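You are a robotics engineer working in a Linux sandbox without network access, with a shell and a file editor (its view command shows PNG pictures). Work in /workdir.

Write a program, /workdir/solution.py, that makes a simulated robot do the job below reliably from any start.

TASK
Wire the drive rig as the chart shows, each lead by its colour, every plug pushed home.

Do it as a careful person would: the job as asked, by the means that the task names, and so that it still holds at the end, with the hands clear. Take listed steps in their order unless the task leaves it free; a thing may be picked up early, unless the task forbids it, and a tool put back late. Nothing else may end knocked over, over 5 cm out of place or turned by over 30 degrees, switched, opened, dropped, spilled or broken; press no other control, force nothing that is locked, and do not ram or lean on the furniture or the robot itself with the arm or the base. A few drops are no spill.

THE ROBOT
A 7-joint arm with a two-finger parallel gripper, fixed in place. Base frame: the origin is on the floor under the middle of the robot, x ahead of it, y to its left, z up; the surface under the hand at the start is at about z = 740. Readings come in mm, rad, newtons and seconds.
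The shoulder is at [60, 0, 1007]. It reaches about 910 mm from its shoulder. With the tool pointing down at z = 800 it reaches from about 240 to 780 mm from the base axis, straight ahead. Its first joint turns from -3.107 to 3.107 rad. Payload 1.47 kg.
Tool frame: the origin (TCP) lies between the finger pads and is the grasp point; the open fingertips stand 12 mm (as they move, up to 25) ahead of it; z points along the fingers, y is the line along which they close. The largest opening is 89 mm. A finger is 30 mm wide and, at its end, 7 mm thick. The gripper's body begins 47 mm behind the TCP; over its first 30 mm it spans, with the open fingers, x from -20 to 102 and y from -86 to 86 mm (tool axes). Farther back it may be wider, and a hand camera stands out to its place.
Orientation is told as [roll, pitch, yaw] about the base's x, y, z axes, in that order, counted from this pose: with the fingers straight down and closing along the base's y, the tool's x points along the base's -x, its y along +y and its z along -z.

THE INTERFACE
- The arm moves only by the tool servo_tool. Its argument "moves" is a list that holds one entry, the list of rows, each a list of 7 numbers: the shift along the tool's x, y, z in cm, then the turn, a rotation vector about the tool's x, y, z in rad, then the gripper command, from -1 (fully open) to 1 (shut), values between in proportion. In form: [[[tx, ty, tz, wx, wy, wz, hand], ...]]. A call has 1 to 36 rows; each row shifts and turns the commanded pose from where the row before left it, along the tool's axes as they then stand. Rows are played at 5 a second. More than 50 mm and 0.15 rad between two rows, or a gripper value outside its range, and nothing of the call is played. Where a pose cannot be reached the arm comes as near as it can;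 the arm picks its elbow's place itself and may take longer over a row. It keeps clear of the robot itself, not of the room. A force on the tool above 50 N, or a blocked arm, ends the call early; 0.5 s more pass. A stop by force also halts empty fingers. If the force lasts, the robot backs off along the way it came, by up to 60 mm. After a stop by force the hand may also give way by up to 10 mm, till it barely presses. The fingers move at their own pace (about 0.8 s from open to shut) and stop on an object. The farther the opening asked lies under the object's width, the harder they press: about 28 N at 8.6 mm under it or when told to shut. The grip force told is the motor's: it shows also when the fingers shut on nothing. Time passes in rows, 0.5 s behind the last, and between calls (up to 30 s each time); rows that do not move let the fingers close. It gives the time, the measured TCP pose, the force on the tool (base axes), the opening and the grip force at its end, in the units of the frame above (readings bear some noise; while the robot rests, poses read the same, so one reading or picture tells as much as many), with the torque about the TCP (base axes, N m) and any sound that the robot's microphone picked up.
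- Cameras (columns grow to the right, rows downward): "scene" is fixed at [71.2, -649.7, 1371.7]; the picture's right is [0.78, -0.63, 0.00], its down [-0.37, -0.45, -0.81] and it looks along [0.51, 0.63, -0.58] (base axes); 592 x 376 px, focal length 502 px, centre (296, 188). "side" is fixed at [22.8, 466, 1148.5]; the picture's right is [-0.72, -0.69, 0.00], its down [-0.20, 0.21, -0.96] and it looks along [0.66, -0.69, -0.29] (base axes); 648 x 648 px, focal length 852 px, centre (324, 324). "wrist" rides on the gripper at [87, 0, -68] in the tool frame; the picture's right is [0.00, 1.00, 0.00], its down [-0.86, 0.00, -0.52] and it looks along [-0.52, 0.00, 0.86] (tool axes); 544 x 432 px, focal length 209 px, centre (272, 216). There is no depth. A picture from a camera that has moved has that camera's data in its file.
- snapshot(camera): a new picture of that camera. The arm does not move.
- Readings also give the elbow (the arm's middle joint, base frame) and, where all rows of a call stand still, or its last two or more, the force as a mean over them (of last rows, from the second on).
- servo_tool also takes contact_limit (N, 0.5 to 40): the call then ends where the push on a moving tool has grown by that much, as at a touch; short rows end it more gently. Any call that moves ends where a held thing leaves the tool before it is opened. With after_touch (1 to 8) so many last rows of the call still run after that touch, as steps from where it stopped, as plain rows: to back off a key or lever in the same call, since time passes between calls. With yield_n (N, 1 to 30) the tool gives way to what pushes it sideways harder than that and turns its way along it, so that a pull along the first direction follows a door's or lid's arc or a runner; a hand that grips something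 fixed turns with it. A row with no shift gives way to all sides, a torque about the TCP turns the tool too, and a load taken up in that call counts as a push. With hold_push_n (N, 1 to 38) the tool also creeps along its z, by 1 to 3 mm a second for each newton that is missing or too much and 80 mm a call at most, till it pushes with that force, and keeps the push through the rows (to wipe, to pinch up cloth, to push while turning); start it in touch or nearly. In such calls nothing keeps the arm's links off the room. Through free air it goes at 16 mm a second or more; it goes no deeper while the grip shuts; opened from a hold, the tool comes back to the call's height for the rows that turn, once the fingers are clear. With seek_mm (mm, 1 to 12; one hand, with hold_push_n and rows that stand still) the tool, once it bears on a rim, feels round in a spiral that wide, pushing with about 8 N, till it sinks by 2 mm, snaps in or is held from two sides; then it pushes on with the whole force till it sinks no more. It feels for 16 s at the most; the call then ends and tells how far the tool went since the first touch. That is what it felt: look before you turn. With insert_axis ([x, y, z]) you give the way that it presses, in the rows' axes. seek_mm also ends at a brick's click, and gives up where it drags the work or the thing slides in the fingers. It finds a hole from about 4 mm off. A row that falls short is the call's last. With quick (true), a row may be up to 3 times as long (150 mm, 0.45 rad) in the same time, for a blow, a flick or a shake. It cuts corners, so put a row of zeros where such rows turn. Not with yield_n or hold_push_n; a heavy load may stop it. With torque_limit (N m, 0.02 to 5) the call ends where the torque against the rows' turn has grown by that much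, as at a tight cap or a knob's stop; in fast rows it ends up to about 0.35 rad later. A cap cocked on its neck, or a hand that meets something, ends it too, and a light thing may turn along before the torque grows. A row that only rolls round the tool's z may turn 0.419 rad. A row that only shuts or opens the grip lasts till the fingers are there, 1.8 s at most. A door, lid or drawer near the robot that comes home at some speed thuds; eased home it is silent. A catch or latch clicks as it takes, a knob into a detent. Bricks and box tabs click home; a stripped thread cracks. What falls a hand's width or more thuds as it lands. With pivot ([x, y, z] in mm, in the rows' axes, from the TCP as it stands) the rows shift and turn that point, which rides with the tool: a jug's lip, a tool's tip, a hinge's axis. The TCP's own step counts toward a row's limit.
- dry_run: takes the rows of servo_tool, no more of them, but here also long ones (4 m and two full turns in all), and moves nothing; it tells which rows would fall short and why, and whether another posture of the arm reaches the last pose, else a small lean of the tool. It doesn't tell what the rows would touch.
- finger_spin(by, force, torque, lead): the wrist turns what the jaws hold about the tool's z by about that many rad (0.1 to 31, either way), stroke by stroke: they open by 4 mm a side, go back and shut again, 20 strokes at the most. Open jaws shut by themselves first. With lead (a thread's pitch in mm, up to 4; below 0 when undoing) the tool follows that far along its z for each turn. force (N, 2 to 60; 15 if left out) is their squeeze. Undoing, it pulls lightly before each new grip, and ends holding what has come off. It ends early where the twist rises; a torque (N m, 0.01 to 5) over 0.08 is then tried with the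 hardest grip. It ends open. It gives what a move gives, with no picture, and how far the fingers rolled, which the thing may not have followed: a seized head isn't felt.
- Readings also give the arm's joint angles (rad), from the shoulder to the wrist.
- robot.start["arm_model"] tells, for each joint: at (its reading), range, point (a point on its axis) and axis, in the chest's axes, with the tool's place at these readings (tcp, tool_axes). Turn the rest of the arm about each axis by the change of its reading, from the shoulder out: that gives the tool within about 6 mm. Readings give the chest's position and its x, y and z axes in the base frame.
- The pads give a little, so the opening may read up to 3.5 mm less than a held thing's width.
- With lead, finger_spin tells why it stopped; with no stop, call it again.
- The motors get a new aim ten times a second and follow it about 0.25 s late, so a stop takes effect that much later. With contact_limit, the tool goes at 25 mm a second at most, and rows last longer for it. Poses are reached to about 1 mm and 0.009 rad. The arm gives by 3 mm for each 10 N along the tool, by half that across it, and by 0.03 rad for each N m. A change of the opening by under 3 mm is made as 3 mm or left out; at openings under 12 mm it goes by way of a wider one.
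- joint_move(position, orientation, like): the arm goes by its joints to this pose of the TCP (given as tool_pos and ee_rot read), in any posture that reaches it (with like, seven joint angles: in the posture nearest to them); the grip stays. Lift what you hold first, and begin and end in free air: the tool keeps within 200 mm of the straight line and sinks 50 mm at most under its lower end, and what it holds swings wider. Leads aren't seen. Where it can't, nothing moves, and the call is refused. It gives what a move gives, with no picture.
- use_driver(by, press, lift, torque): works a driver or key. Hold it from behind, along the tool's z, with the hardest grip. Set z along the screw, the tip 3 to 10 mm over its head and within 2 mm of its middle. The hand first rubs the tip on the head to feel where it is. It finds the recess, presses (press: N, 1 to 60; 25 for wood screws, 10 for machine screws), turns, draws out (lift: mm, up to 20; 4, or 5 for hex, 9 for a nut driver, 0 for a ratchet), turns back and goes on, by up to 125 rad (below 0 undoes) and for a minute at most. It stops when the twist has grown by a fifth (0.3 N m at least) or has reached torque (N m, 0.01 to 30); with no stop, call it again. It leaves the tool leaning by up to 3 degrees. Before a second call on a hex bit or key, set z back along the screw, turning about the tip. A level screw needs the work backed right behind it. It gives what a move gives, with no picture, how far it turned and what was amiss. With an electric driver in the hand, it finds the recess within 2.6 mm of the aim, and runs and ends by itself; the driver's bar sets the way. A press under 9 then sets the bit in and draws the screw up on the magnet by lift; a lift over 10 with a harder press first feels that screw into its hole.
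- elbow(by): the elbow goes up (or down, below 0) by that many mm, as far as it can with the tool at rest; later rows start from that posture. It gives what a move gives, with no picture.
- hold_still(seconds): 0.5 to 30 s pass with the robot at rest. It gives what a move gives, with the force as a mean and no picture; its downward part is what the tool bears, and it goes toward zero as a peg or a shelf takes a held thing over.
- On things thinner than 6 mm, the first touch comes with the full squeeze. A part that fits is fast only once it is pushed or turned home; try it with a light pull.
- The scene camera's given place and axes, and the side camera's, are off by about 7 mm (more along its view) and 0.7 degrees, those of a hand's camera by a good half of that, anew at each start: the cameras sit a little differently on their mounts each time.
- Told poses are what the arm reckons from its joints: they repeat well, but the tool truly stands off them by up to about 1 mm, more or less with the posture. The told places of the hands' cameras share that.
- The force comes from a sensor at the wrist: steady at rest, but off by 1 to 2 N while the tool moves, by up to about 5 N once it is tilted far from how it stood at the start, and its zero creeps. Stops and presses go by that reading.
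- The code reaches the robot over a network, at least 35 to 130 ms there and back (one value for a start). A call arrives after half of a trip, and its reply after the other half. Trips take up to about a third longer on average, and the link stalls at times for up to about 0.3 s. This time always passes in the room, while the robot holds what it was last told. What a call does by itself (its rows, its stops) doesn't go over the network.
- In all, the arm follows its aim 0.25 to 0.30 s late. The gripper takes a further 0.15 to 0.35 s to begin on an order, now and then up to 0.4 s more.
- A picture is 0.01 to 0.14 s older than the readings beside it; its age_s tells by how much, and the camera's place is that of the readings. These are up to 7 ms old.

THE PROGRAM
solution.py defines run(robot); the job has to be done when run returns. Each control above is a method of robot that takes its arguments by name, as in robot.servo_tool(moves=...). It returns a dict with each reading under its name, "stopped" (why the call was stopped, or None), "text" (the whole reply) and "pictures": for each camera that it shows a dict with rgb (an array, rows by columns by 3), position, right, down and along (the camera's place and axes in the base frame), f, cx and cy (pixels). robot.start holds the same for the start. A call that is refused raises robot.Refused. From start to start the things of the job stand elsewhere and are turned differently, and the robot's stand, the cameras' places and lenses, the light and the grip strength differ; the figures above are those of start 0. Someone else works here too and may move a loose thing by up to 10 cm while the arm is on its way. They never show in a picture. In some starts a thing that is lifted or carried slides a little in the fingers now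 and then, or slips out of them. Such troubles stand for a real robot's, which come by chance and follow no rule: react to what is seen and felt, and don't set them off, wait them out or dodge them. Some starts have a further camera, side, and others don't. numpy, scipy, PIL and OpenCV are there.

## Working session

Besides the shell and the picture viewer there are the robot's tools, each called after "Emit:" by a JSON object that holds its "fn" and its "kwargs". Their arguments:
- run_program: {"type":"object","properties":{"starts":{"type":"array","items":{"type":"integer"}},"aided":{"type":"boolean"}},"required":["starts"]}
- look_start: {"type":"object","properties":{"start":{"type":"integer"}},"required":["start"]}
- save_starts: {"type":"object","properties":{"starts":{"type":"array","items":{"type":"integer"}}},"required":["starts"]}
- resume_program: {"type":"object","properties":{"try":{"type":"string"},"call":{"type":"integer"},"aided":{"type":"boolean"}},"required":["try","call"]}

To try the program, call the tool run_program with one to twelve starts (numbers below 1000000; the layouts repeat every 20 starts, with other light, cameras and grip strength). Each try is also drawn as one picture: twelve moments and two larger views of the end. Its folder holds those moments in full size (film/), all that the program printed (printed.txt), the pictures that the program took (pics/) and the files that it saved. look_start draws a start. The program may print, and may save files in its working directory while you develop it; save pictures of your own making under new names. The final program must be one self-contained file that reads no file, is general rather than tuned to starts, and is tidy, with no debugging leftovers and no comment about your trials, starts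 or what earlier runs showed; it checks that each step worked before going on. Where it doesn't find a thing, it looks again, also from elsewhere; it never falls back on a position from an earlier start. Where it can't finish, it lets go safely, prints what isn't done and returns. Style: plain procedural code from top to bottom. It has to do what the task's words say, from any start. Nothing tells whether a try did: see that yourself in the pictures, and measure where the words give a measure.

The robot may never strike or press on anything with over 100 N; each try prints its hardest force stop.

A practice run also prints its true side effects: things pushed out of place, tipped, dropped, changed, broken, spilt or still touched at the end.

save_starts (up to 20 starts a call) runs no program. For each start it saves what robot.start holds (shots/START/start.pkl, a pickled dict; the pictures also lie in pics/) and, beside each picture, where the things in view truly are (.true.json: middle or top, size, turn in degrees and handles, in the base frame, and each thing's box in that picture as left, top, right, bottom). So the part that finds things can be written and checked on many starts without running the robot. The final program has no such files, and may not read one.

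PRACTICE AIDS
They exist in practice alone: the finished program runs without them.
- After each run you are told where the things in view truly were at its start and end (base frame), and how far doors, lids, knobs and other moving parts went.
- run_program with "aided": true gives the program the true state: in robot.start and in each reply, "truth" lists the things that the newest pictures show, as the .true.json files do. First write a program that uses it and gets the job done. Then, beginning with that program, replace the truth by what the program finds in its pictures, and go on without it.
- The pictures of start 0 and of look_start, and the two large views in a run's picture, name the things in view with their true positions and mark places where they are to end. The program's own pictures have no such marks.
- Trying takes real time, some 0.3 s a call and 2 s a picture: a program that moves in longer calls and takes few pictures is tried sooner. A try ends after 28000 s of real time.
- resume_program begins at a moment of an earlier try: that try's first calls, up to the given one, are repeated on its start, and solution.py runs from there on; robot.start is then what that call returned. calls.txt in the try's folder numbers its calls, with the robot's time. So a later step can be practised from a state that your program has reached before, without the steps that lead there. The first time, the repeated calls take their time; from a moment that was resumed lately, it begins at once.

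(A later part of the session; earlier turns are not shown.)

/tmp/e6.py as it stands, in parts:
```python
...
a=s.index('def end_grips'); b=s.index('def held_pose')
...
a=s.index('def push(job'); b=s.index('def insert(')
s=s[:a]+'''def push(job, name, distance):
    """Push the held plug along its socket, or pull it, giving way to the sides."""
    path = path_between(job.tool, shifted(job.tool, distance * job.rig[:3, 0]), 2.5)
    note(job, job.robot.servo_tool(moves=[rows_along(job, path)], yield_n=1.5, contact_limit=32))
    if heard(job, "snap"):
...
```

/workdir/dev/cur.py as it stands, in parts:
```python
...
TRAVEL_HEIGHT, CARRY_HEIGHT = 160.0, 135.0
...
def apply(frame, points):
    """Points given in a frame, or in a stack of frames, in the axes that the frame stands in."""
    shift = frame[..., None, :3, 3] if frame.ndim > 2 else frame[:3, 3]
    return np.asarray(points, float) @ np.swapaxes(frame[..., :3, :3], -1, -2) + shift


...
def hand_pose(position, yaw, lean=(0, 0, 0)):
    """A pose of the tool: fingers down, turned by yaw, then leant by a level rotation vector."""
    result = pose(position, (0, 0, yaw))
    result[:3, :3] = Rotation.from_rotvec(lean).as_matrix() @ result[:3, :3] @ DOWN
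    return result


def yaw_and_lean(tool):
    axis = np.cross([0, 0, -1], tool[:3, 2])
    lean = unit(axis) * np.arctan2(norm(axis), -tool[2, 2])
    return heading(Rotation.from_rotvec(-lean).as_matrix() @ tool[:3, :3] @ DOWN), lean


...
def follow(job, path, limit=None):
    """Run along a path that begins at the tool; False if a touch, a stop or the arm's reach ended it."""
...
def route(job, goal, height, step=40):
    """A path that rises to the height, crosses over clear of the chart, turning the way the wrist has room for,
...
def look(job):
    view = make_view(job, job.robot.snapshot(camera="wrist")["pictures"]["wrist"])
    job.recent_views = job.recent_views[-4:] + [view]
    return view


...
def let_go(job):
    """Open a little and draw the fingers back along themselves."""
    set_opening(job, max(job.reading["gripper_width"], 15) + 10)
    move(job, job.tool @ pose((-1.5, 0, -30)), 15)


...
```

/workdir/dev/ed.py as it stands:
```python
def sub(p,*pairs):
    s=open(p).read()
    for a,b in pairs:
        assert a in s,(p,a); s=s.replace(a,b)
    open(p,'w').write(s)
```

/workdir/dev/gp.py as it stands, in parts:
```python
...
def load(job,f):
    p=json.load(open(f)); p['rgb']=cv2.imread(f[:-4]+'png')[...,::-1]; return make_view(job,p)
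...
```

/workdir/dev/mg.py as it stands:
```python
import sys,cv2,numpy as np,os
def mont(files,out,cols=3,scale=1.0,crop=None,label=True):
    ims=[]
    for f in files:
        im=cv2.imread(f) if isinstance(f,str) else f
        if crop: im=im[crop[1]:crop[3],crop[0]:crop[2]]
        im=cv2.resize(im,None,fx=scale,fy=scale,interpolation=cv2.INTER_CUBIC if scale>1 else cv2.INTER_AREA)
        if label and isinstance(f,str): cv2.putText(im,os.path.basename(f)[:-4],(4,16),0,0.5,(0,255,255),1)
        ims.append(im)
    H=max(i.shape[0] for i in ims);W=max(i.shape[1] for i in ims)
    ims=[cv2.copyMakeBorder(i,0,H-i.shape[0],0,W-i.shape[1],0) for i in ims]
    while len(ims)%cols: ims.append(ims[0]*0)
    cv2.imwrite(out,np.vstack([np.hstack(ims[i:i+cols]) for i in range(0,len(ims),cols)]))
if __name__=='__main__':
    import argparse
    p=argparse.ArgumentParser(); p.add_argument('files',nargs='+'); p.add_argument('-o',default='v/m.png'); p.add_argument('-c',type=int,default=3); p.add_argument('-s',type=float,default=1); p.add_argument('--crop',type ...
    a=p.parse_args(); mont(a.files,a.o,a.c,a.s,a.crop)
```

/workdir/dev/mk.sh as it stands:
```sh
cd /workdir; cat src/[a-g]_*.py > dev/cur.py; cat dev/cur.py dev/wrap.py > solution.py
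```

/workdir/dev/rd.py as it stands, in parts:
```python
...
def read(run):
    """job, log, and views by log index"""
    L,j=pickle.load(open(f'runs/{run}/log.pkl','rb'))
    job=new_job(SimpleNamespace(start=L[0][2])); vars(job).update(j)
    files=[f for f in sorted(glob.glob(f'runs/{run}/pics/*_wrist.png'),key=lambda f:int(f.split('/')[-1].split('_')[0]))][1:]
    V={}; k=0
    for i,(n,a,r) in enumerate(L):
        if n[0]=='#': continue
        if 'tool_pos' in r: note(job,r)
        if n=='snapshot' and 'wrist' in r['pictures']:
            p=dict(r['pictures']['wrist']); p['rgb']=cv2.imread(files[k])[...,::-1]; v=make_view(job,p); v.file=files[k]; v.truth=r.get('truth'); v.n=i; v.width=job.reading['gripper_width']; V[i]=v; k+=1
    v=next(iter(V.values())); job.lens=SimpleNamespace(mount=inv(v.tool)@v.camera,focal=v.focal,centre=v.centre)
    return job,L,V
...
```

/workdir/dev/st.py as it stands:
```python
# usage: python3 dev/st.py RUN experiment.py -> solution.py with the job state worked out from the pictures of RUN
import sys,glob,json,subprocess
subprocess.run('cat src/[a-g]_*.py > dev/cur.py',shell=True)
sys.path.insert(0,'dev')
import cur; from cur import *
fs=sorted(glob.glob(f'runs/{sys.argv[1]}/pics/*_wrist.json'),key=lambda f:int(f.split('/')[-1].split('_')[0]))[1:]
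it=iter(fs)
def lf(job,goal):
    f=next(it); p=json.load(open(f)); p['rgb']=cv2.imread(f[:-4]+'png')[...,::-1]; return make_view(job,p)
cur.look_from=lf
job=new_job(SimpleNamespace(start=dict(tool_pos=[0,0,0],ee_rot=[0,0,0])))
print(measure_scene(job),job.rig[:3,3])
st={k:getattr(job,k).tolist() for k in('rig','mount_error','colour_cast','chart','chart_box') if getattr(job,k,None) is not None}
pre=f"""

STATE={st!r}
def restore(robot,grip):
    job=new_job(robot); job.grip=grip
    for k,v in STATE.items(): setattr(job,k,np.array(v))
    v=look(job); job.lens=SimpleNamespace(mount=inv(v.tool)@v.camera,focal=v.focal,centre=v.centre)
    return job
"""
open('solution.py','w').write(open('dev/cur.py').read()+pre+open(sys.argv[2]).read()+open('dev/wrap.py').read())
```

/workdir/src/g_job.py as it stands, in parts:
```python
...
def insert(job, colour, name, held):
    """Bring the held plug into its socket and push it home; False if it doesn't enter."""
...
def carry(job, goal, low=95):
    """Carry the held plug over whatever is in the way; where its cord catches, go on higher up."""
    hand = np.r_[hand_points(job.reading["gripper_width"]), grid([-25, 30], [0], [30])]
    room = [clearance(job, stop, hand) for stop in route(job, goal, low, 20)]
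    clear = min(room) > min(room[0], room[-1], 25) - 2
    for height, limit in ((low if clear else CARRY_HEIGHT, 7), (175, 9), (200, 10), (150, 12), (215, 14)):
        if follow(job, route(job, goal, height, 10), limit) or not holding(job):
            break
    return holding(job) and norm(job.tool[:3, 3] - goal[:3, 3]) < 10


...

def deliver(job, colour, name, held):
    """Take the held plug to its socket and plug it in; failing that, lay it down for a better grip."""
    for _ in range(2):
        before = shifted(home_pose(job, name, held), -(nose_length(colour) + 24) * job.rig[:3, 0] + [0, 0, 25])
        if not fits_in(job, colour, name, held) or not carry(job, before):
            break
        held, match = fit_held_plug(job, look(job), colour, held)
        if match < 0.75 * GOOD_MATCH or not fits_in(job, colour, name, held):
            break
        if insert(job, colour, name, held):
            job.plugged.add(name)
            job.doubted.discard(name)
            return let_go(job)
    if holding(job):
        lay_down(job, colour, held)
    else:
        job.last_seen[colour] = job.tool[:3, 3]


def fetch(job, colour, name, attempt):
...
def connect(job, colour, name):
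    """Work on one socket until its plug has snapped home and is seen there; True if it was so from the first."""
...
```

Emit:
{"fn": "run_program", "kwargs": {"starts": [220,221,222,223,224,225,226,227,228,229]}}

```text
start 220: the program ran to its end; ended at 774 s after 376 calls; force stops 0; side effects: none; picture: runs/041_start220/film.png
truly, at the start (base frame, mm): blue rig lead middle [461.0, 9.0, 743.0]; blue plug middle [466.0, -117.0, 747.0], turned -167.0 degrees; blue plug middle [512.0, -106.0, 747.0], turned -167.0 degrees; red rig lead middle [733.0, 15.0, 743.0]; red plug middle [678.0, -95.0, 747.0], turned 165.0 degrees; red plug middle [724.0, -108.0, 747.0], turned 165.0 degrees; green rig lead middle [710.0, -355.0, 743.0]; green plug middle [728.0, -227.0, 747.0], turned -34.0 degrees; green plug middle [768.0, -254.0, 747.0], turned -34.0 degrees; orange rig lead middle [504.0, -376.0, 743.0]; orange plug middle [460.0, -266.0, 747.0], turned 23.0 degrees; orange plug middle [505.0, -247.0, 747.0], turned 23.0 degrees
truly, at the end (base frame, mm): blue rig lead middle [489.0, 17.0, 764.0]; blue plug middle [548.0, -133.0, 782.0], turned -90.0 degrees; blue plug middle [548.0, 135.0, 782.0], turned -90.0 degrees; red rig lead middle [433.0, -26.0, 759.0]; red plug middle [546.0, -91.0, 783.0], turned -90.0 degrees; red plug middle [547.0, -4.0, 781.0], turned -90.0 degrees; green rig lead middle [483.0, -332.0, 771.0]; green plug middle [548.0, -217.0, 782.0], turned -90.0 degrees; green plug middle [548.0, -356.0, 782.0], turned -90.0 degrees; orange rig lead middle [499.0, -367.0, 762.0]; orange plug middle [548.0, -259.0, 782.0], turned -90.0 degrees; orange plug middle [548.0, -404.0, 782.0], turned -91.0 degrees
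All four leads are plugged in.

start 221: the program ran to its end; ended at 789 s after 373 calls; force stops 0; side effects: none; picture: runs/041_start221/film.png
truly, at the start (base frame, mm): blue rig lead middle [338.0, 99.0, 743.0]; blue plug middle [335.0, -26.0, 747.0], turned -170.0 degrees; blue plug middle [382.0, -18.0, 747.0], turned -170.0 degrees; red rig lead middle [615.0, 165.0, 743.0]; red plug middle [591.0, 43.0, 747.0], turned 180.0 degrees; red plug middle [639.0, 43.0, 747.0], turned 180.0 degrees; green rig lead middle [627.0, -185.0, 743.0]; green plug middle [589.0, -65.0, 747.0], turned 7.0 degrees; green plug middle [637.0, -59.0, 747.0], turned 7.0 degrees; orange rig lead middle [301.0, -266.0, 743.0]; orange plug middle [324.0, -143.0, 747.0], turned -22.0 degrees; orange plug middle [368.0, -161.0, 747.0], turned -22.0 degrees
truly, at the end (base frame, mm): blue rig lead middle [353.0, 60.0, 771.0]; blue plug middle [449.0, -83.0, 782.0], turned 90.0 degrees; blue plug middle [448.0, 185.0, 782.0], turned -89.0 degrees; red rig lead middle [414.0, 64.0, 765.0]; red plug middle [446.0, -40.0, 782.0], turned -92.0 degrees; red plug middle [446.0, 46.0, 783.0], turned -90.0 degrees; green rig lead middle [427.0, -262.0, 767.0]; green plug middle [448.0, -167.0, 782.0], turned -90.0 degrees; green plug middle [448.0, -306.0, 782.0], turned -90.0 degrees; orange rig lead middle [331.0, -283.0, 757.0]; orange plug middle [448.0, -209.0, 782.0], turned -91.0 degrees; orange plug middle [448.0, -354.0, 782.0], turned -91.0 degrees
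All four leads are plugged in.

start 222: the program ran to its end; ended at 1889 s after 811 calls; force stops 1, the hardest at 57 N; side effects: none; picture: runs/041_start222/film.png
truly, at the start (base frame, mm): blue rig lead middle [315.0, 202.0, 743.0]; blue plug middle [282.0, 81.0, 747.0], turned 176.0 degrees; blue plug middle [330.0, 78.0, 747.0], turned 176.0 degrees; red rig lead middle [514.0, 158.0, 743.0]; red plug middle [460.0, 47.0, 747.0], turned 165.0 degrees; red plug middle [507.0, 35.0, 747.0], turned 165.0 degrees; green rig lead middle [557.0, -226.0, 743.0]; green plug middle [470.0, -136.0, 747.0], turned 33.0 degrees; green plug middle [510.0, -110.0, 747.0], turned 33.0 degrees; orange rig lead middle [247.0, -162.0, 743.0]; orange plug middle [242.0, -37.0, 747.0], turned -9.0 degrees; orange plug middle [290.0, -44.0, 747.0], turned -9.0 degrees
truly, at the end (base frame, mm): blue rig lead middle [305.0, 121.0, 771.0]; blue plug middle [348.0, 285.0, 782.0], turned 91.0 degrees; blue plug middle [349.0, 17.0, 782.0], turned -90.0 degrees; red rig lead middle [264.0, 164.0, 771.0]; red plug middle [346.0, 59.0, 783.0], turned -91.0 degrees; red plug middle [347.0, 146.0, 781.0], turned -90.0 degrees; green rig lead middle [239.0, -151.0, 774.0]; green plug middle [348.0, -206.0, 782.0], turned 89.0 degrees; green plug middle [348.0, -67.0, 782.0], turned -90.0 degrees; orange rig lead middle [271.0, -212.0, 762.0]; orange plug middle [348.0, -109.0, 782.0], turned -90.0 degrees; orange plug middle [348.0, -254.0, 782.0], turned -91.0 degrees; wiring chart middle [711.0, -103.0, 873.0], turned -88.0 degrees
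All four leads are plugged in.

start 223: the program ran to its end; ended at 620 s after 293 calls; force stops 0; side effects: none; picture: runs/041_start223/film.png
truly, at the start (base frame, mm): blue rig lead middle [438.0, 154.0, 743.0]; blue plug middle [376.0, 45.0, 747.0], turned 161.0 degrees; blue plug middle [422.0, 29.0, 747.0], turned 161.0 degrees; red rig lead middle [719.0, 172.0, 743.0]; red plug middle [649.0, 70.0, 747.0], turned 157.0 degrees; red plug middle [693.0, 51.0, 747.0], turned 157.0 degrees; green rig lead middle [679.0, -249.0, 743.0]; green plug middle [661.0, -122.0, 747.0], turned -14.0 degrees; green plug middle [708.0, -133.0, 747.0], turned -14.0 degrees; orange rig lead middle [453.0, -191.0, 743.0]; orange plug middle [386.0, -94.0, 747.0], turned 37.0 degrees; orange plug middle [424.0, -66.0, 747.0], turned 37.0 degrees
truly, at the end (base frame, mm): blue rig lead middle [454.0, 175.0, 761.0]; blue plug middle [498.0, 17.0, 782.0], turned 90.0 degrees; blue plug middle [497.0, 285.0, 783.0], turned -90.0 degrees; red rig lead middle [475.0, 170.0, 771.0]; red plug middle [496.0, 60.0, 782.0], turned -93.0 degrees; red plug middle [496.0, 146.0, 781.0], turned -91.0 degrees; green rig lead middle [385.0, -158.0, 759.0]; green plug middle [499.0, -67.0, 782.0], turned -90.0 degrees; green plug middle [499.0, -206.0, 782.0], turned -90.0 degrees; orange rig lead middle [448.0, -214.0, 764.0]; orange plug middle [498.0, -109.0, 782.0], turned -90.0 degrees; orange plug middle [498.0, -254.0, 782.0], turned -90.0 degrees; wiring chart middle [853.0, -13.0, 873.0], turned -94.0 degrees
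All four leads are plugged in.

start 224: the program ran to its end; ended at 725 s after 347 calls; force stops 0; side effects: none; picture: runs/041_start224/film.png
truly, at the start (base frame, mm): blue rig lead middle [452.0, 50.0, 743.0]; blue plug middle [415.0, -70.0, 747.0], turned 174.0 degrees; blue plug middle [463.0, -74.0, 747.0], turned 174.0 degrees; red rig lead middle [633.0, 120.0, 743.0]; red plug middle [619.0, -3.0, 747.0], turned -175.0 degrees; red plug middle [667.0, 1.0, 747.0], turned -175.0 degrees; green rig lead middle [740.0, -241.0, 743.0]; green plug middle [682.0, -138.0, 747.0], turned 31.0 degrees; green plug middle [723.0, -113.0, 747.0], turned 31.0 degrees; orange rig lead middle [400.0, -338.0, 743.0]; orange plug middle [390.0, -213.0, 747.0], turned -6.0 degrees; orange plug middle [437.0, -218.0, 747.0], turned -6.0 degrees
truly, at the end (base frame, mm): blue rig lead middle [434.0, 20.0, 765.0]; blue plug middle [498.0, -133.0, 782.0], turned 90.0 degrees; blue plug middle [498.0, 135.0, 782.0], turned -90.0 degrees; red rig lead middle [462.0, 10.0, 763.0]; red plug middle [496.0, -90.0, 782.0], turned -92.0 degrees; red plug middle [496.0, -4.0, 783.0], turned -90.0 degrees; green rig lead middle [466.0, -313.0, 766.0]; green plug middle [498.0, -217.0, 782.0], turned -91.0 degrees; green plug middle [498.0, -356.0, 782.0], turned -90.0 degrees; orange rig lead middle [426.0, -368.0, 759.0]; orange plug middle [498.0, -259.0, 781.0], turned -90.0 degrees; orange plug middle [497.0, -403.0, 782.0], turned -93.0 degrees
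All four leads are plugged in.

start 225: the program ran to its end; ended at 742 s after 363 calls; force stops 0; side effects: none; picture: runs/041_start225/film.png
truly, at the start (base frame, mm): blue rig lead middle [384.0, 42.0, 743.0]; blue plug middle [422.0, -77.0, 747.0], turned -151.0 degrees; blue plug middle [464.0, -54.0, 747.0], turned -151.0 degrees; red rig lead middle [639.0, 39.0, 743.0]; red plug middle [606.0, -81.0, 747.0], turned 175.0 degrees; red plug middle [653.0, -84.0, 747.0], turned 175.0 degrees; green rig lead middle [647.0, -337.0, 743.0]; green plug middle [618.0, -211.0, 747.0], turned -12.0 degrees; green plug middle [665.0, -221.0, 747.0], turned -12.0 degrees; orange rig lead middle [470.0, -351.0, 743.0]; orange plug middle [434.0, -231.0, 747.0], turned 5.0 degrees; orange plug middle [482.0, -226.0, 747.0], turned 5.0 degrees
truly, at the end (base frame, mm): blue rig lead middle [396.0, 3.0, 762.0]; blue plug middle [497.0, -132.0, 783.0], turned -92.0 degrees; blue plug middle [499.0, 135.0, 782.0], turned -90.0 degrees; red rig lead middle [473.0, 19.0, 770.0]; red plug middle [497.0, -91.0, 782.0], turned -91.0 degrees; red plug middle [496.0, -4.0, 783.0], turned -90.0 degrees; green rig lead middle [392.0, -321.0, 762.0]; green plug middle [498.0, -217.0, 782.0], turned -90.0 degrees; green plug middle [498.0, -356.0, 782.0], turned -90.0 degrees; orange rig lead middle [443.0, -374.0, 764.0]; orange plug middle [498.0, -260.0, 782.0], turned -89.0 degrees; orange plug middle [498.0, -404.0, 782.0], turned -90.0 degrees
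All four leads are plugged in.

start 226: the program ran to its end; ended at 761 s after 385 calls; force stops 0; side effects: none; picture: runs/041_start226/film.png
truly, at the start (base frame, mm): blue rig lead middle [373.0, 111.0, 743.0]; blue plug middle [323.0, 6.0, 747.0], turned 151.0 degrees; blue plug middle [365.0, -17.0, 747.0], turned 151.0 degrees; red rig lead middle [564.0, 72.0, 743.0]; red plug middle [555.0, -55.0, 747.0], turned -160.0 degrees; red plug middle [600.0, -39.0, 747.0], turned -160.0 degrees; green rig lead middle [542.0, -295.0, 743.0]; green plug middle [526.0, -168.0, 747.0], turned -26.0 degrees; green plug middle [569.0, -189.0, 747.0], turned -26.0 degrees; orange rig lead middle [346.0, -378.0, 743.0]; orange plug middle [319.0, -256.0, 747.0], turned 1.0 degrees; orange plug middle [367.0, -254.0, 747.0], turned 1.0 degrees; wiring chart middle [766.0, 15.0, 873.0], turned -93.0 degrees
truly, at the end (base frame, mm): blue rig lead middle [340.0, 64.0, 765.0]; blue plug middle [398.0, -83.0, 782.0], turned -90.0 degrees; blue plug middle [398.0, 185.0, 781.0], turned -90.0 degrees; red rig lead middle [371.0, 69.0, 767.0]; red plug middle [395.0, -40.0, 782.0], turned -94.0 degrees; red plug middle [397.0, 46.0, 782.0], turned -91.0 degrees; green rig lead middle [291.0, -268.0, 762.0]; green plug middle [398.0, -167.0, 782.0], turned -90.0 degrees; green plug middle [398.0, -306.0, 782.0], turned -91.0 degrees; orange rig lead middle [282.0, -287.0, 758.0]; orange plug middle [398.0, -209.0, 782.0], turned -90.0 degrees; orange plug middle [398.0, -354.0, 782.0], turned -91.0 degrees
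All four leads are plugged in.

start 227: the program ran to its end; ended at 735 s after 365 calls; force stops 0; side effects: none; picture: runs/041_start227/film.png
truly, at the start (base frame, mm): blue rig lead middle [282.0, -95.0, 743.0]; blue plug middle [291.0, -220.0, 747.0], turned -164.0 degrees; blue plug middle [337.0, -207.0, 747.0], turned -164.0 degrees; red rig lead middle [585.0, -37.0, 743.0]; red plug middle [544.0, -154.0, 747.0], turned 172.0 degrees; red plug middle [592.0, -161.0, 747.0], turned 172.0 degrees; green rig lead middle [588.0, -404.0, 743.0]; green plug middle [524.0, -296.0, 747.0], turned 20.0 degrees; green plug middle [570.0, -280.0, 747.0], turned 20.0 degrees; orange rig lead middle [366.0, -461.0, 743.0]; orange plug middle [331.0, -340.0, 747.0], turned 5.0 degrees; orange plug middle [378.0, -336.0, 747.0], turned 5.0 degrees
truly, at the end (base frame, mm): blue rig lead middle [297.0, -47.0, 760.0]; blue plug middle [398.0, -183.0, 781.0], turned -90.0 degrees; blue plug middle [398.0, 84.0, 782.0], turned -87.0 degrees; red rig lead middle [372.0, -31.0, 770.0]; red plug middle [397.0, -141.0, 782.0], turned -91.0 degrees; red plug middle [397.0, -54.0, 782.0], turned -90.0 degrees; green rig lead middle [333.0, -383.0, 772.0]; green plug middle [397.0, -267.0, 782.0], turned -89.0 degrees; green plug middle [399.0, -406.0, 782.0], turned -90.0 degrees; orange rig lead middle [283.0, -389.0, 759.0]; orange plug middle [398.0, -309.0, 782.0], turned -90.0 degrees; orange plug middle [398.0, -454.0, 782.0], turned -90.0 degrees
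All four leads are plugged in.

start 228: the program ran to its end; ended at 1011 s after 541 calls; force stops 0; side effects: none; picture: runs/041_start228/film.png
truly, at the start (base frame, mm): blue rig lead middle [362.0, 32.0, 743.0]; blue plug middle [399.0, -88.0, 747.0], turned -152.0 degrees; blue plug middle [441.0, -66.0, 747.0], turned -152.0 degrees; red rig lead middle [628.0, 197.0, 743.0]; red plug middle [651.0, 83.0, 747.0], turned -168.0 degrees; green rig lead middle [629.0, -151.0, 743.0]; green plug middle [642.0, -27.0, 747.0], turned -16.0 degrees; green plug middle [688.0, -40.0, 747.0], turned -17.0 degrees; orange rig lead middle [466.0, -308.0, 743.0]; orange plug middle [429.0, -196.0, 747.0], turned 20.0 degrees; orange plug middle [474.0, -180.0, 747.0], turned 20.0 degrees
truly, at the end (base frame, mm): blue rig lead middle [397.0, 101.0, 761.0]; blue plug middle [498.0, -33.0, 782.0], turned -90.0 degrees; blue plug middle [499.0, 235.0, 782.0], turned -90.0 degrees; red rig lead middle [382.0, 56.0, 773.0]; red plug middle [496.0, 96.0, 781.0], turned 90.0 degrees; red plug middle [496.0, 9.0, 782.0], turned -90.0 degrees; green rig lead middle [478.0, -214.0, 768.0]; green plug middle [498.0, -117.0, 782.0], turned -90.0 degrees; green plug middle [499.0, -256.0, 782.0], turned -90.0 degrees; orange rig lead middle [439.0, -272.0, 765.0]; orange plug middle [498.0, -159.0, 782.0], turned -90.0 degrees; orange plug middle [498.0, -304.0, 782.0], turned -91.0 degrees
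All four leads are plugged in.

start 229: the program ran to its end; ended at 638 s after 304 calls; force stops 0; side effects: none; picture: runs/041_start229/film.png
truly, at the start (base frame, mm): blue rig lead middle [283.0, 219.0, 743.0]; blue plug middle [239.0, 101.0, 747.0], turned 170.0 degrees; blue plug middle [286.0, 93.0, 747.0], turned 170.0 degrees; red rig lead middle [528.0, 199.0, 743.0]; red plug middle [500.0, 79.0, 747.0], turned 178.0 degrees; red plug middle [548.0, 77.0, 747.0], turned 178.0 degrees; green rig lead middle [596.0, -172.0, 743.0]; green plug middle [509.0, -82.0, 747.0], turned 33.0 degrees; green plug middle [550.0, -56.0, 747.0], turned 33.0 degrees; orange rig lead middle [231.0, -144.0, 743.0]; orange plug middle [263.0, -23.0, 747.0], turned -26.0 degrees; orange plug middle [306.0, -44.0, 747.0], turned -26.0 degrees
truly, at the end (base frame, mm): blue rig lead middle [286.0, 169.0, 766.0]; blue plug middle [348.0, 17.0, 782.0], turned -91.0 degrees; blue plug middle [347.0, 285.0, 783.0], turned -90.0 degrees; red rig lead middle [318.0, 166.0, 766.0]; red plug middle [347.0, 60.0, 782.0], turned -92.0 degrees; red plug middle [347.0, 146.0, 781.0], turned -90.0 degrees; green rig lead middle [273.0, -184.0, 776.0]; green plug middle [349.0, -67.0, 782.0], turned -90.0 degrees; green plug middle [348.0, -206.0, 782.0], turned -90.0 degrees; orange rig lead middle [242.0, -210.0, 757.0]; orange plug middle [348.0, -109.0, 782.0], turned -90.0 degrees; orange plug middle [348.0, -254.0, 782.0], turned -90.0 degrees
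All four leads are plugged in.
```

```bash
cd /workdir/runs/041_start222/pics; ls | grep -c wrist.png;  python3 ../../../dev/mg.py $(ls | grep 'wrist.png' | sed 's/_wrist.png//' | sort -n | awk 'NR%2==0 && $1>30 {printf "%03d_wrist.png ", $1}') -c 11 -s 0.33 -o /workdir/v/m.png
```

```text
203
```

View /workdir/v/m.png

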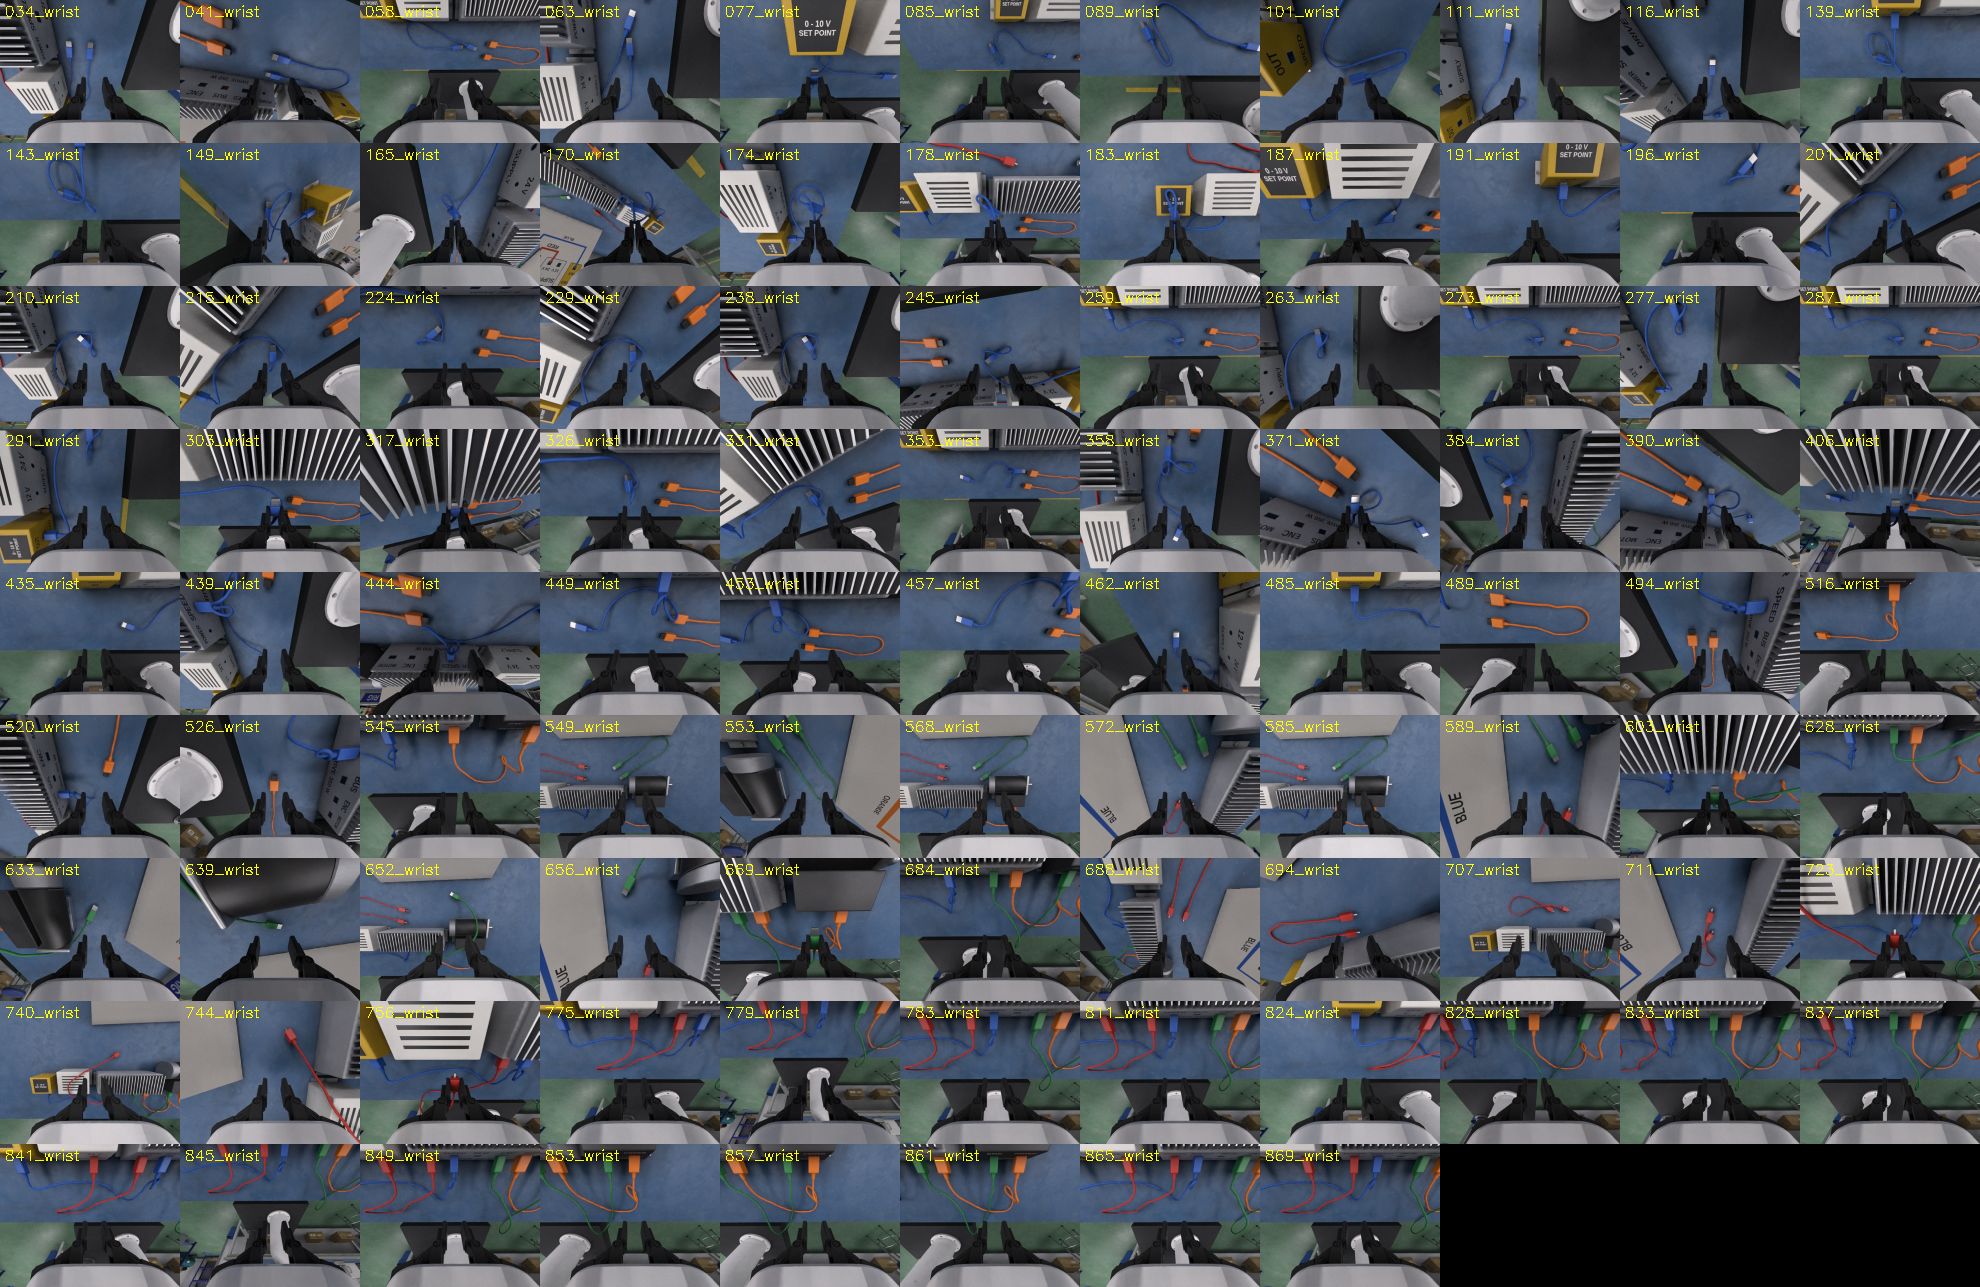

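```bash
cd /workdir/runs/041_start222/pics; python3 ../../../dev/mg.py $(ls | grep 'wrist.png' | sed 's/_wrist.png//' | sort -n | awk '$1>=143 && $1<=180 {printf "%03d_wrist.png ", $1}') -c 4 -s 1.2 --crop 110 40 430 330 -o /workdir/v/m.png; ls | grep 'wrist.png' | sed 's/_wrist.png//' | sort -n | awk '$1<=200' | cat -n | tr '\n\t' '  ' | tr -s ' '; echo; grep snapshot ../calls.txt | head -52 | cat -n | awk '{printf "%s:%s ",$1+1,$2}'; echo; sed -n 122,140p ../calls.txt | tr '\n' ';'
```

```text
 1 000 2 004 3 007 4 009 5 013 6 017 7 020 8 022 9 025 10 027 11 031 12 034 13 036 14 041 15 050 16 058 17 060 18 063 19 066 20 077 21 078 22 085 23 087 24 089 25 093 26 101 27 108 28 111 29 113 30 116 31 126 32 139 33 141 34 143 35 145 36 149 37 163 38 165 39 167 40 170 41 172 42 174 43 176 44 178 45 181 46 183 47 185 48 187 49 189 50 191 51 194 52 196 53 198 
2:3 3:5 4:7 5:10 6:13 7:15 8:17 9:19 10:21 11:24 12:26 13:28 14:31 15:38 16:44 17:46 18:48 19:51 20:59 21:60 22:66 23:68 24:70 25:73 26:80 27:86 28:88 29:90 30:93 31:101 32:113 33:115 34:117 35:119 36:122 37:134 38:136 39:138 40:140 41:142 42:144 43:146 44:148 45:150 46:152 47:154 48:156 49:158 50:160 51:162 52:164 53:166 
122 275.2 s snapshot;123 280.1 s dry_run;124 281.1 s servo_tool;125 282.9 s servo_tool;126 285.1 s servo_tool;127 286.5 s servo_tool;128 288.1 s servo_tool;129 293.9 s servo_tool;130 295.9 s servo_tool;131 310.2 s servo_tool;132 314.5 s servo_tool;133 316.3 s servo_tool;134 316.4 s snapshot;135 320.1 s servo_tool;136 320.2 s snapshot;137 322.6 s servo_tool;138 322.6 s snapshot;139 331.9 s servo_tool;140 332.0 s snapshot;
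```

View /workdir/v/m.png

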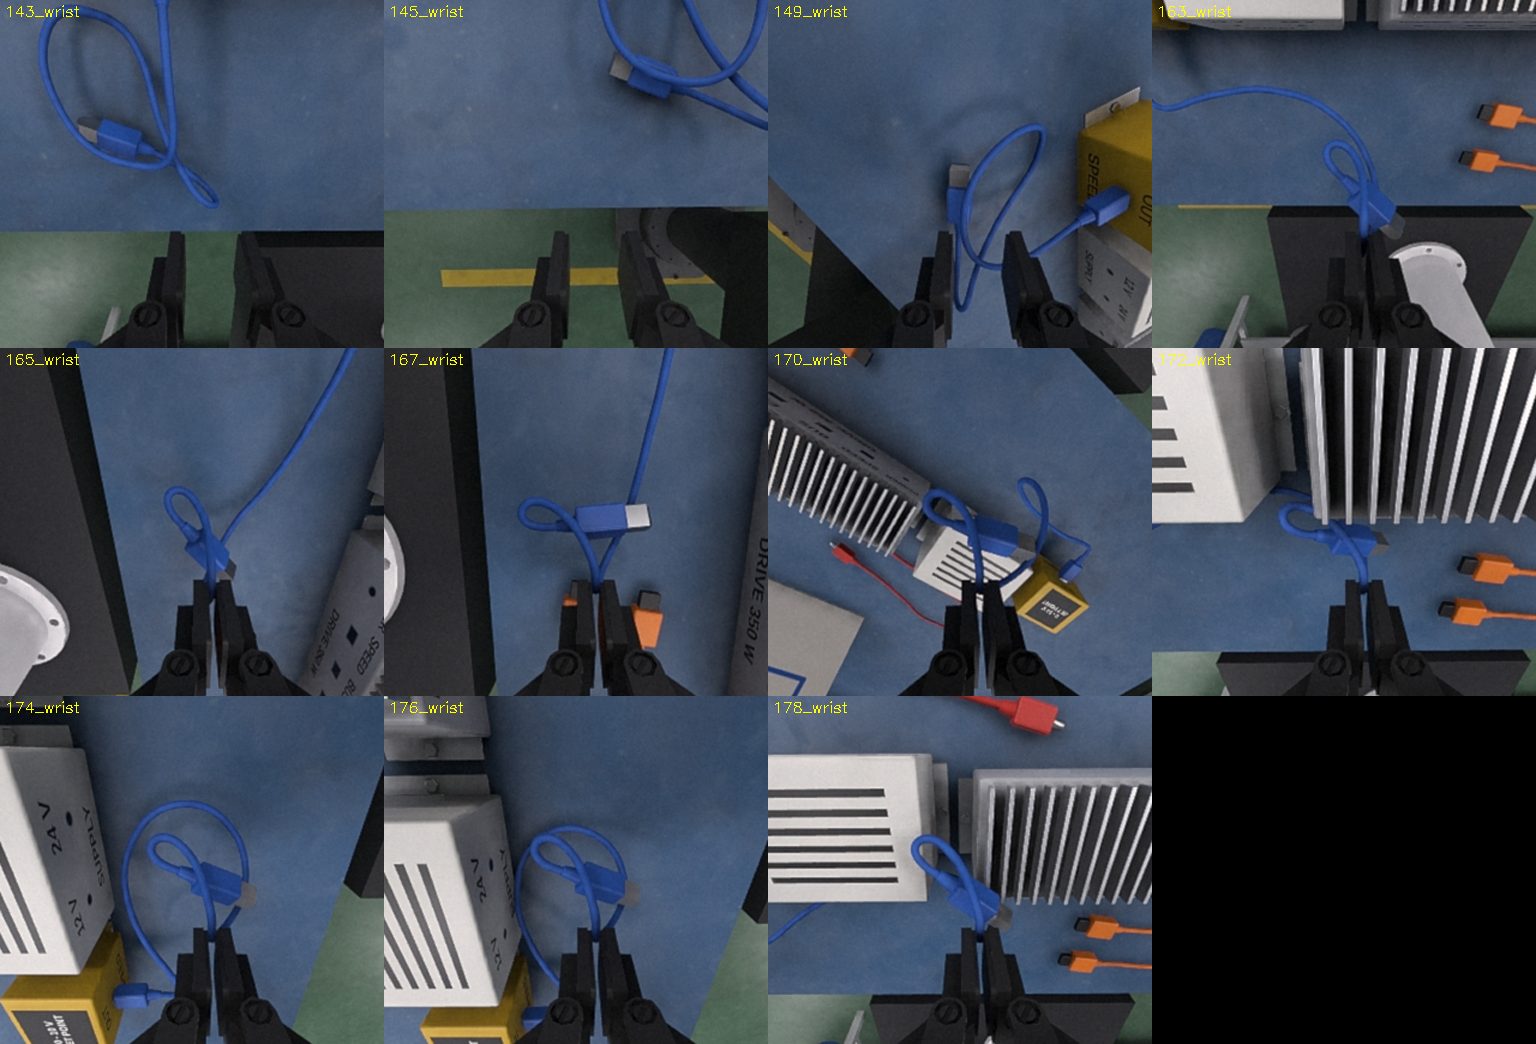

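```bash
cd /workdir && python3 - <<'EOF'
import pickle,glob,numpy as np
W=[]
for f in sorted(glob.glob('/workdir/runs/0*/log.pkl')):
    try: L,j=pickle.load(open(f,'rb'))
    except Exception as e: continue
    w=[r['gripper_width'] for n,a,r in L if n=='servo_tool' and a['moves'][0][-1][6]==1 and r['gripper_width']<11]
    if w: W.append((f.split('/')[-2],sorted(set(np.round(w,1).tolist()))[:8]))
print(W)
import sys; sys.path.insert(0,'dev')
from ed import sub
sub('src/g_job.py',
('''def deliver(job, colour, name, held):
''','''def release_cord(job):
    """Open the fingers after the plug has slipped out; if they still pinch its cord, low in front of the rig."""
    if job.reading["gripper_width"] > 1:
        x, y, _ = apply(inv(job.rig), job.tool[:3, 3])
        low = hand_pose(apply(job.rig, (-80, y, 55)), yaw_and_lean(job.tool)[0])
        follow(job, route(job, low, CARRY_HEIGHT * (x > -15), 10), 4)
    let_go(job)


def deliver(job, colour, name, held):
'''),
('''    else:
        job.last_seen[colour] = job.tool[:3, 3]
''','''    else:
        release_cord(job)
        job.last_seen[colour] = job.tool[:3, 3]
'''))
EOF
cat > dev/x7.py <<'EOF'


def run(robot):
    job=restore(robot,1)
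    job.plugged={'speed OUT'}; job.snapped=set(job.plugged)
    print(job.reading['gripper_width'],job.tool[:3,3])
    release_cord(job); print(job.reading['gripper_width'],job.tool[:3,3]); look(job)
    job.last_seen['blue']=job.tool[:3,3].copy()
    connect(job,'blue','drive SPEED'); connect(job,'blue','speed OUT')
    print(job.snapped-job.doubted,job.astray)
EOF
python3 dev/st.py 041_start222 dev/x7.py
```

```text
[('010_start2', [0.0]), ('011_start13', [0.0]), ('011_start2', [0.0]), ('011_start4', [0.0]), ('011_start5', [0.0]), ('011_start6', [0.0]), ('011_start7', [0.0]), ('011_start8', [0.0]), ('011_start9', [0.0]), ('013_start13', [0.0]), ('013_start7', [0.0, 3.2]), ('014_start22', [0.0]), ('022_start32', [0.0]), ('022_start42', [0.0]), ('023_start42', [0.0]), ('024_start47', [0.0]), ('024_start62', [0.0]), ('024_start69', [0.0]), ('030_start42', [0.0, 3.3]), ('031_start42', [0.0])]
True [358.62036111 -25.23141431 740.26823827]
```

Emit:
{"fn": "resume_program", "kwargs": {"try": "041_start222", "call": 132}}

```text
start 222: the program ran to its end; ended at 968 s after 301 calls; force stops 5, the hardest at 50 N; side effects: none; picture: runs/042_start222/film.png
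truly, at the start (base frame, mm): blue rig lead middle [315.0, 202.0, 743.0]; blue plug middle [282.0, 81.0, 747.0], turned 176.0 degrees; blue plug middle [330.0, 78.0, 747.0], turned 176.0 degrees; red rig lead middle [514.0, 158.0, 743.0]; red plug middle [460.0, 47.0, 747.0], turned 165.0 degrees; red plug middle [507.0, 35.0, 747.0], turned 165.0 degrees; green rig lead middle [557.0, -226.0, 743.0]; green plug middle [470.0, -136.0, 747.0], turned 33.0 degrees; green plug middle [510.0, -110.0, 747.0], turned 33.0 degrees; orange rig lead middle [247.0, -162.0, 743.0]; orange plug middle [242.0, -37.0, 747.0], turned -9.0 degrees; orange plug middle [290.0, -44.0, 747.0], turned -9.0 degrees
truly, at the end (base frame, mm): blue rig lead middle [320.0, 118.0, 778.0]; blue plug middle [348.0, 285.0, 781.0], turned 91.0 degrees; blue plug middle [348.0, 17.0, 782.0], turned 90.0 degrees; red rig lead middle [514.0, 158.0, 743.0]; red plug middle [460.0, 47.0, 747.0], turned 165.0 degrees; red plug middle [507.0, 35.0, 747.0], turned 165.0 degrees; green rig lead middle [557.0, -226.0, 743.0]; green plug middle [470.0, -136.0, 747.0], turned 33.0 degrees; green plug middle [510.0, -110.0, 747.0], turned 33.0 degrees; orange rig lead middle [247.0, -163.0, 743.0]; orange plug middle [239.0, -39.0, 747.0], turned -7.0 degrees; orange plug middle [292.0, -45.0, 747.0], turned -13.0 degrees
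3.7 [299.9  13.  835.9]
24.8 [277.2  12.5 825.5]
{'speed OUT'} {}
cpu 143 calls 302 pics 66
```

```bash
cd /workdir && python3 dev/br.py 042_start222 | cut -c1-330; python3 - <<'EOF'
import pickle,glob,numpy as np
L,j=pickle.load(open('/workdir/runs/042_start222/log.pkl','rb'))
for i,(n,a,r) in enumerate(L):
    if n[0]!='#' and isinstance(r,dict) and r.get('stopped') and '50 N' in r['stopped']:
        nxt=next((l[0] for l in L[i:] if l[0][0]=='#'),None)
        print(i,{k:v for k,v in a.items() if k!='moves'},len(a.get('moves',[[]])[0]),np.round(r['tool_pos']),r['contact_force'],r['gripper_width'],r.get('heard'),nxt,r['stopped'][:200])
EOF
cd runs/042_start222/pics;  python3 ../../../dev/mg.py $(ls | grep 'wrist.png' | sed 's/_wrist.png//' | sort -n | awk '$1>150' | awk 'NR%2==0 {printf "%03d_wrist.png ", $1}') -c 8 -s 0.6 --crop 110 20 430 300 -o /workdir/v/m.png
```

```text
== 042_start222 rig [359. -25.]
[16] t328 blue (2 fits) at [-95  95   9] rpy [  79    5 -149] m1.1 g8/52 g8/52 pick w41.2 laid[-95  29  60]
[51] t385 blue (1 fits) at [-81  36  11] rpy [ 79  14 -84] m1.4 g13/25 g11/24 pick w14.9 laid[-82  52  62]
[83] t424 blue (1 fits) at [-77  34  11] rpy [ 95   9 -81] m1.4 g16/24 g15/24 pick w13.9 !![99]12: the force on the tool passed its limit at !![103]9: the force on the tool passed its limit at  CARRYFAIL[104] !![107]1: the force on the tool passed its limit at  !![110]3: the force on the tool passed its limit at  CARRYFAIL[111] 
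[125] t477 blue (1 fits) at [-90  93  11] rpy [ 15  14 -49] m1.2 g4/26 g2/26 pick w16.1 !![142]14: the held thing left the tool; the command held1.1 seek drive SPEED:in gapNone
[180] t562 blue (1 fits) at [-20  50  28] rpy [-18 -38 -21] m1.1 g10/26 g7/26 pick w20.8 held0.9 laid[-108   -1   66]
[218] t608 blue (1 fits) at [-82  45  10] rpy [-28   2 -32] m1.5 g9/26 g9/26 MISS[234]
[245] t641 blue (2 fits) at [-88  37  10] rpy [-18   5 -45] m1.5 g15/26 g10/26 pick w15.5 held1.3 laid[-86  60  61]
[283] t692 blue (1 fits) at [-86  76  12] rpy [-17  17  21] m1.3 g7/26 g9/26 pick w16.7 !![298]3: the held thing left the tool; the commande
[313] t731 blue (1 fits) at [-80  70   9] rpy [-5  8  3] m1.3 g7/26 g6/25 pick w16.4 CARRYFAIL[331] <thud>
[345] t780 blue (1 fits) at [-140   94    9] rpy [-14   4 -52] m1.3 g8/26 g7/26 pick w15.2 !![360]3: the held thing left the tool; the commande held1.2 laid[-92  47  60]
[384] t832 blue (2 fits) at [-102   73   12] rpy [-26  17  -3] m1.4 g11/26 g11/26 pick w16.7 laid[-81 118  84]
[418] t880 blue (1 fits) at [-96 105   8] rpy [ 2  6 10] m1.4 g7/25 g6/25 pick w16.4 held1.1 seek <snap> drive SPEED:in gap6.2 PRESS gap7.5 PRESS gap2.1
end 968.4
99 {'contact_limit': 7} 21 [273.  69. 837.] [0.5, 1.2, -1.3] 14.3 None #carry stopped in row 12: the force on the tool passed its limit at 50 N (the readings are from after the stop); the commanded pose is now the measured one
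103 {'contact_limit': 14} 35 [273.  68. 912.] [1.1, -0.2, 0.6] 14.3 None #carry stopped in row 9: the force on the tool passed its limit at 50 N (the readings are from after the stop); the commanded pose is now the measured one
107 {'contact_limit': 9} 26 [274.  69. 912.] [-0.2, -0.7, 0.2] 15.2 None #carry stopped in row 1: the force on the tool passed its limit at 50 N (the readings are from after the stop); the commanded pose is now the measured one
110 {'contact_limit': 14} 20 [252.  77. 951.] [0.4, -0.2, 0.8] 14.9 None #carry stopped in row 3: the force on the tool passed its limit at 50 N (the readings are from after the stop); the commanded pose is now the measured one
113 {} 2 [252.  77. 951.] [0.3, 0.2, 0.1] 25.1 None #lay_down stopped in row 1: the force on the tool passed its limit at 50 N (the readings are from after the stop); the commanded pose is now the measured one
```

View /workdir/v/m.png

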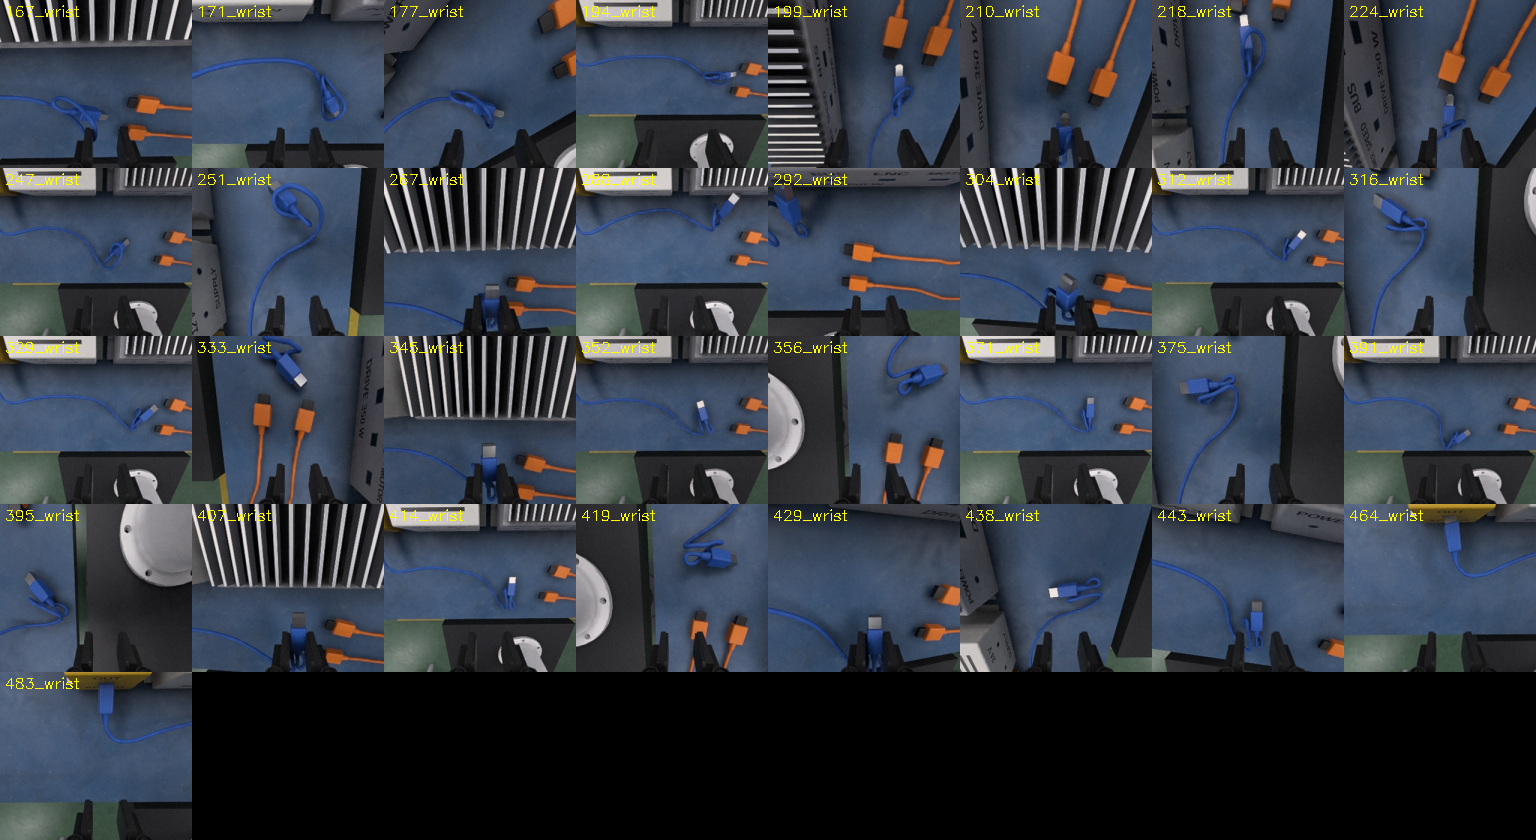

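```bash
cd /workdir && sh dev/mk.sh && cp dev/cur.py solution.py && cp solution.py dev/final_v6.py; grep -cE '_LOG|pickle|STATE' solution.py; awk 'length>120' solution.py | wc -l; python3 -c "import ast;ast.parse(open('solution.py').read())"; diff dev/final_v5.py solution.py | wc -l
```

```text
0
0
12
```

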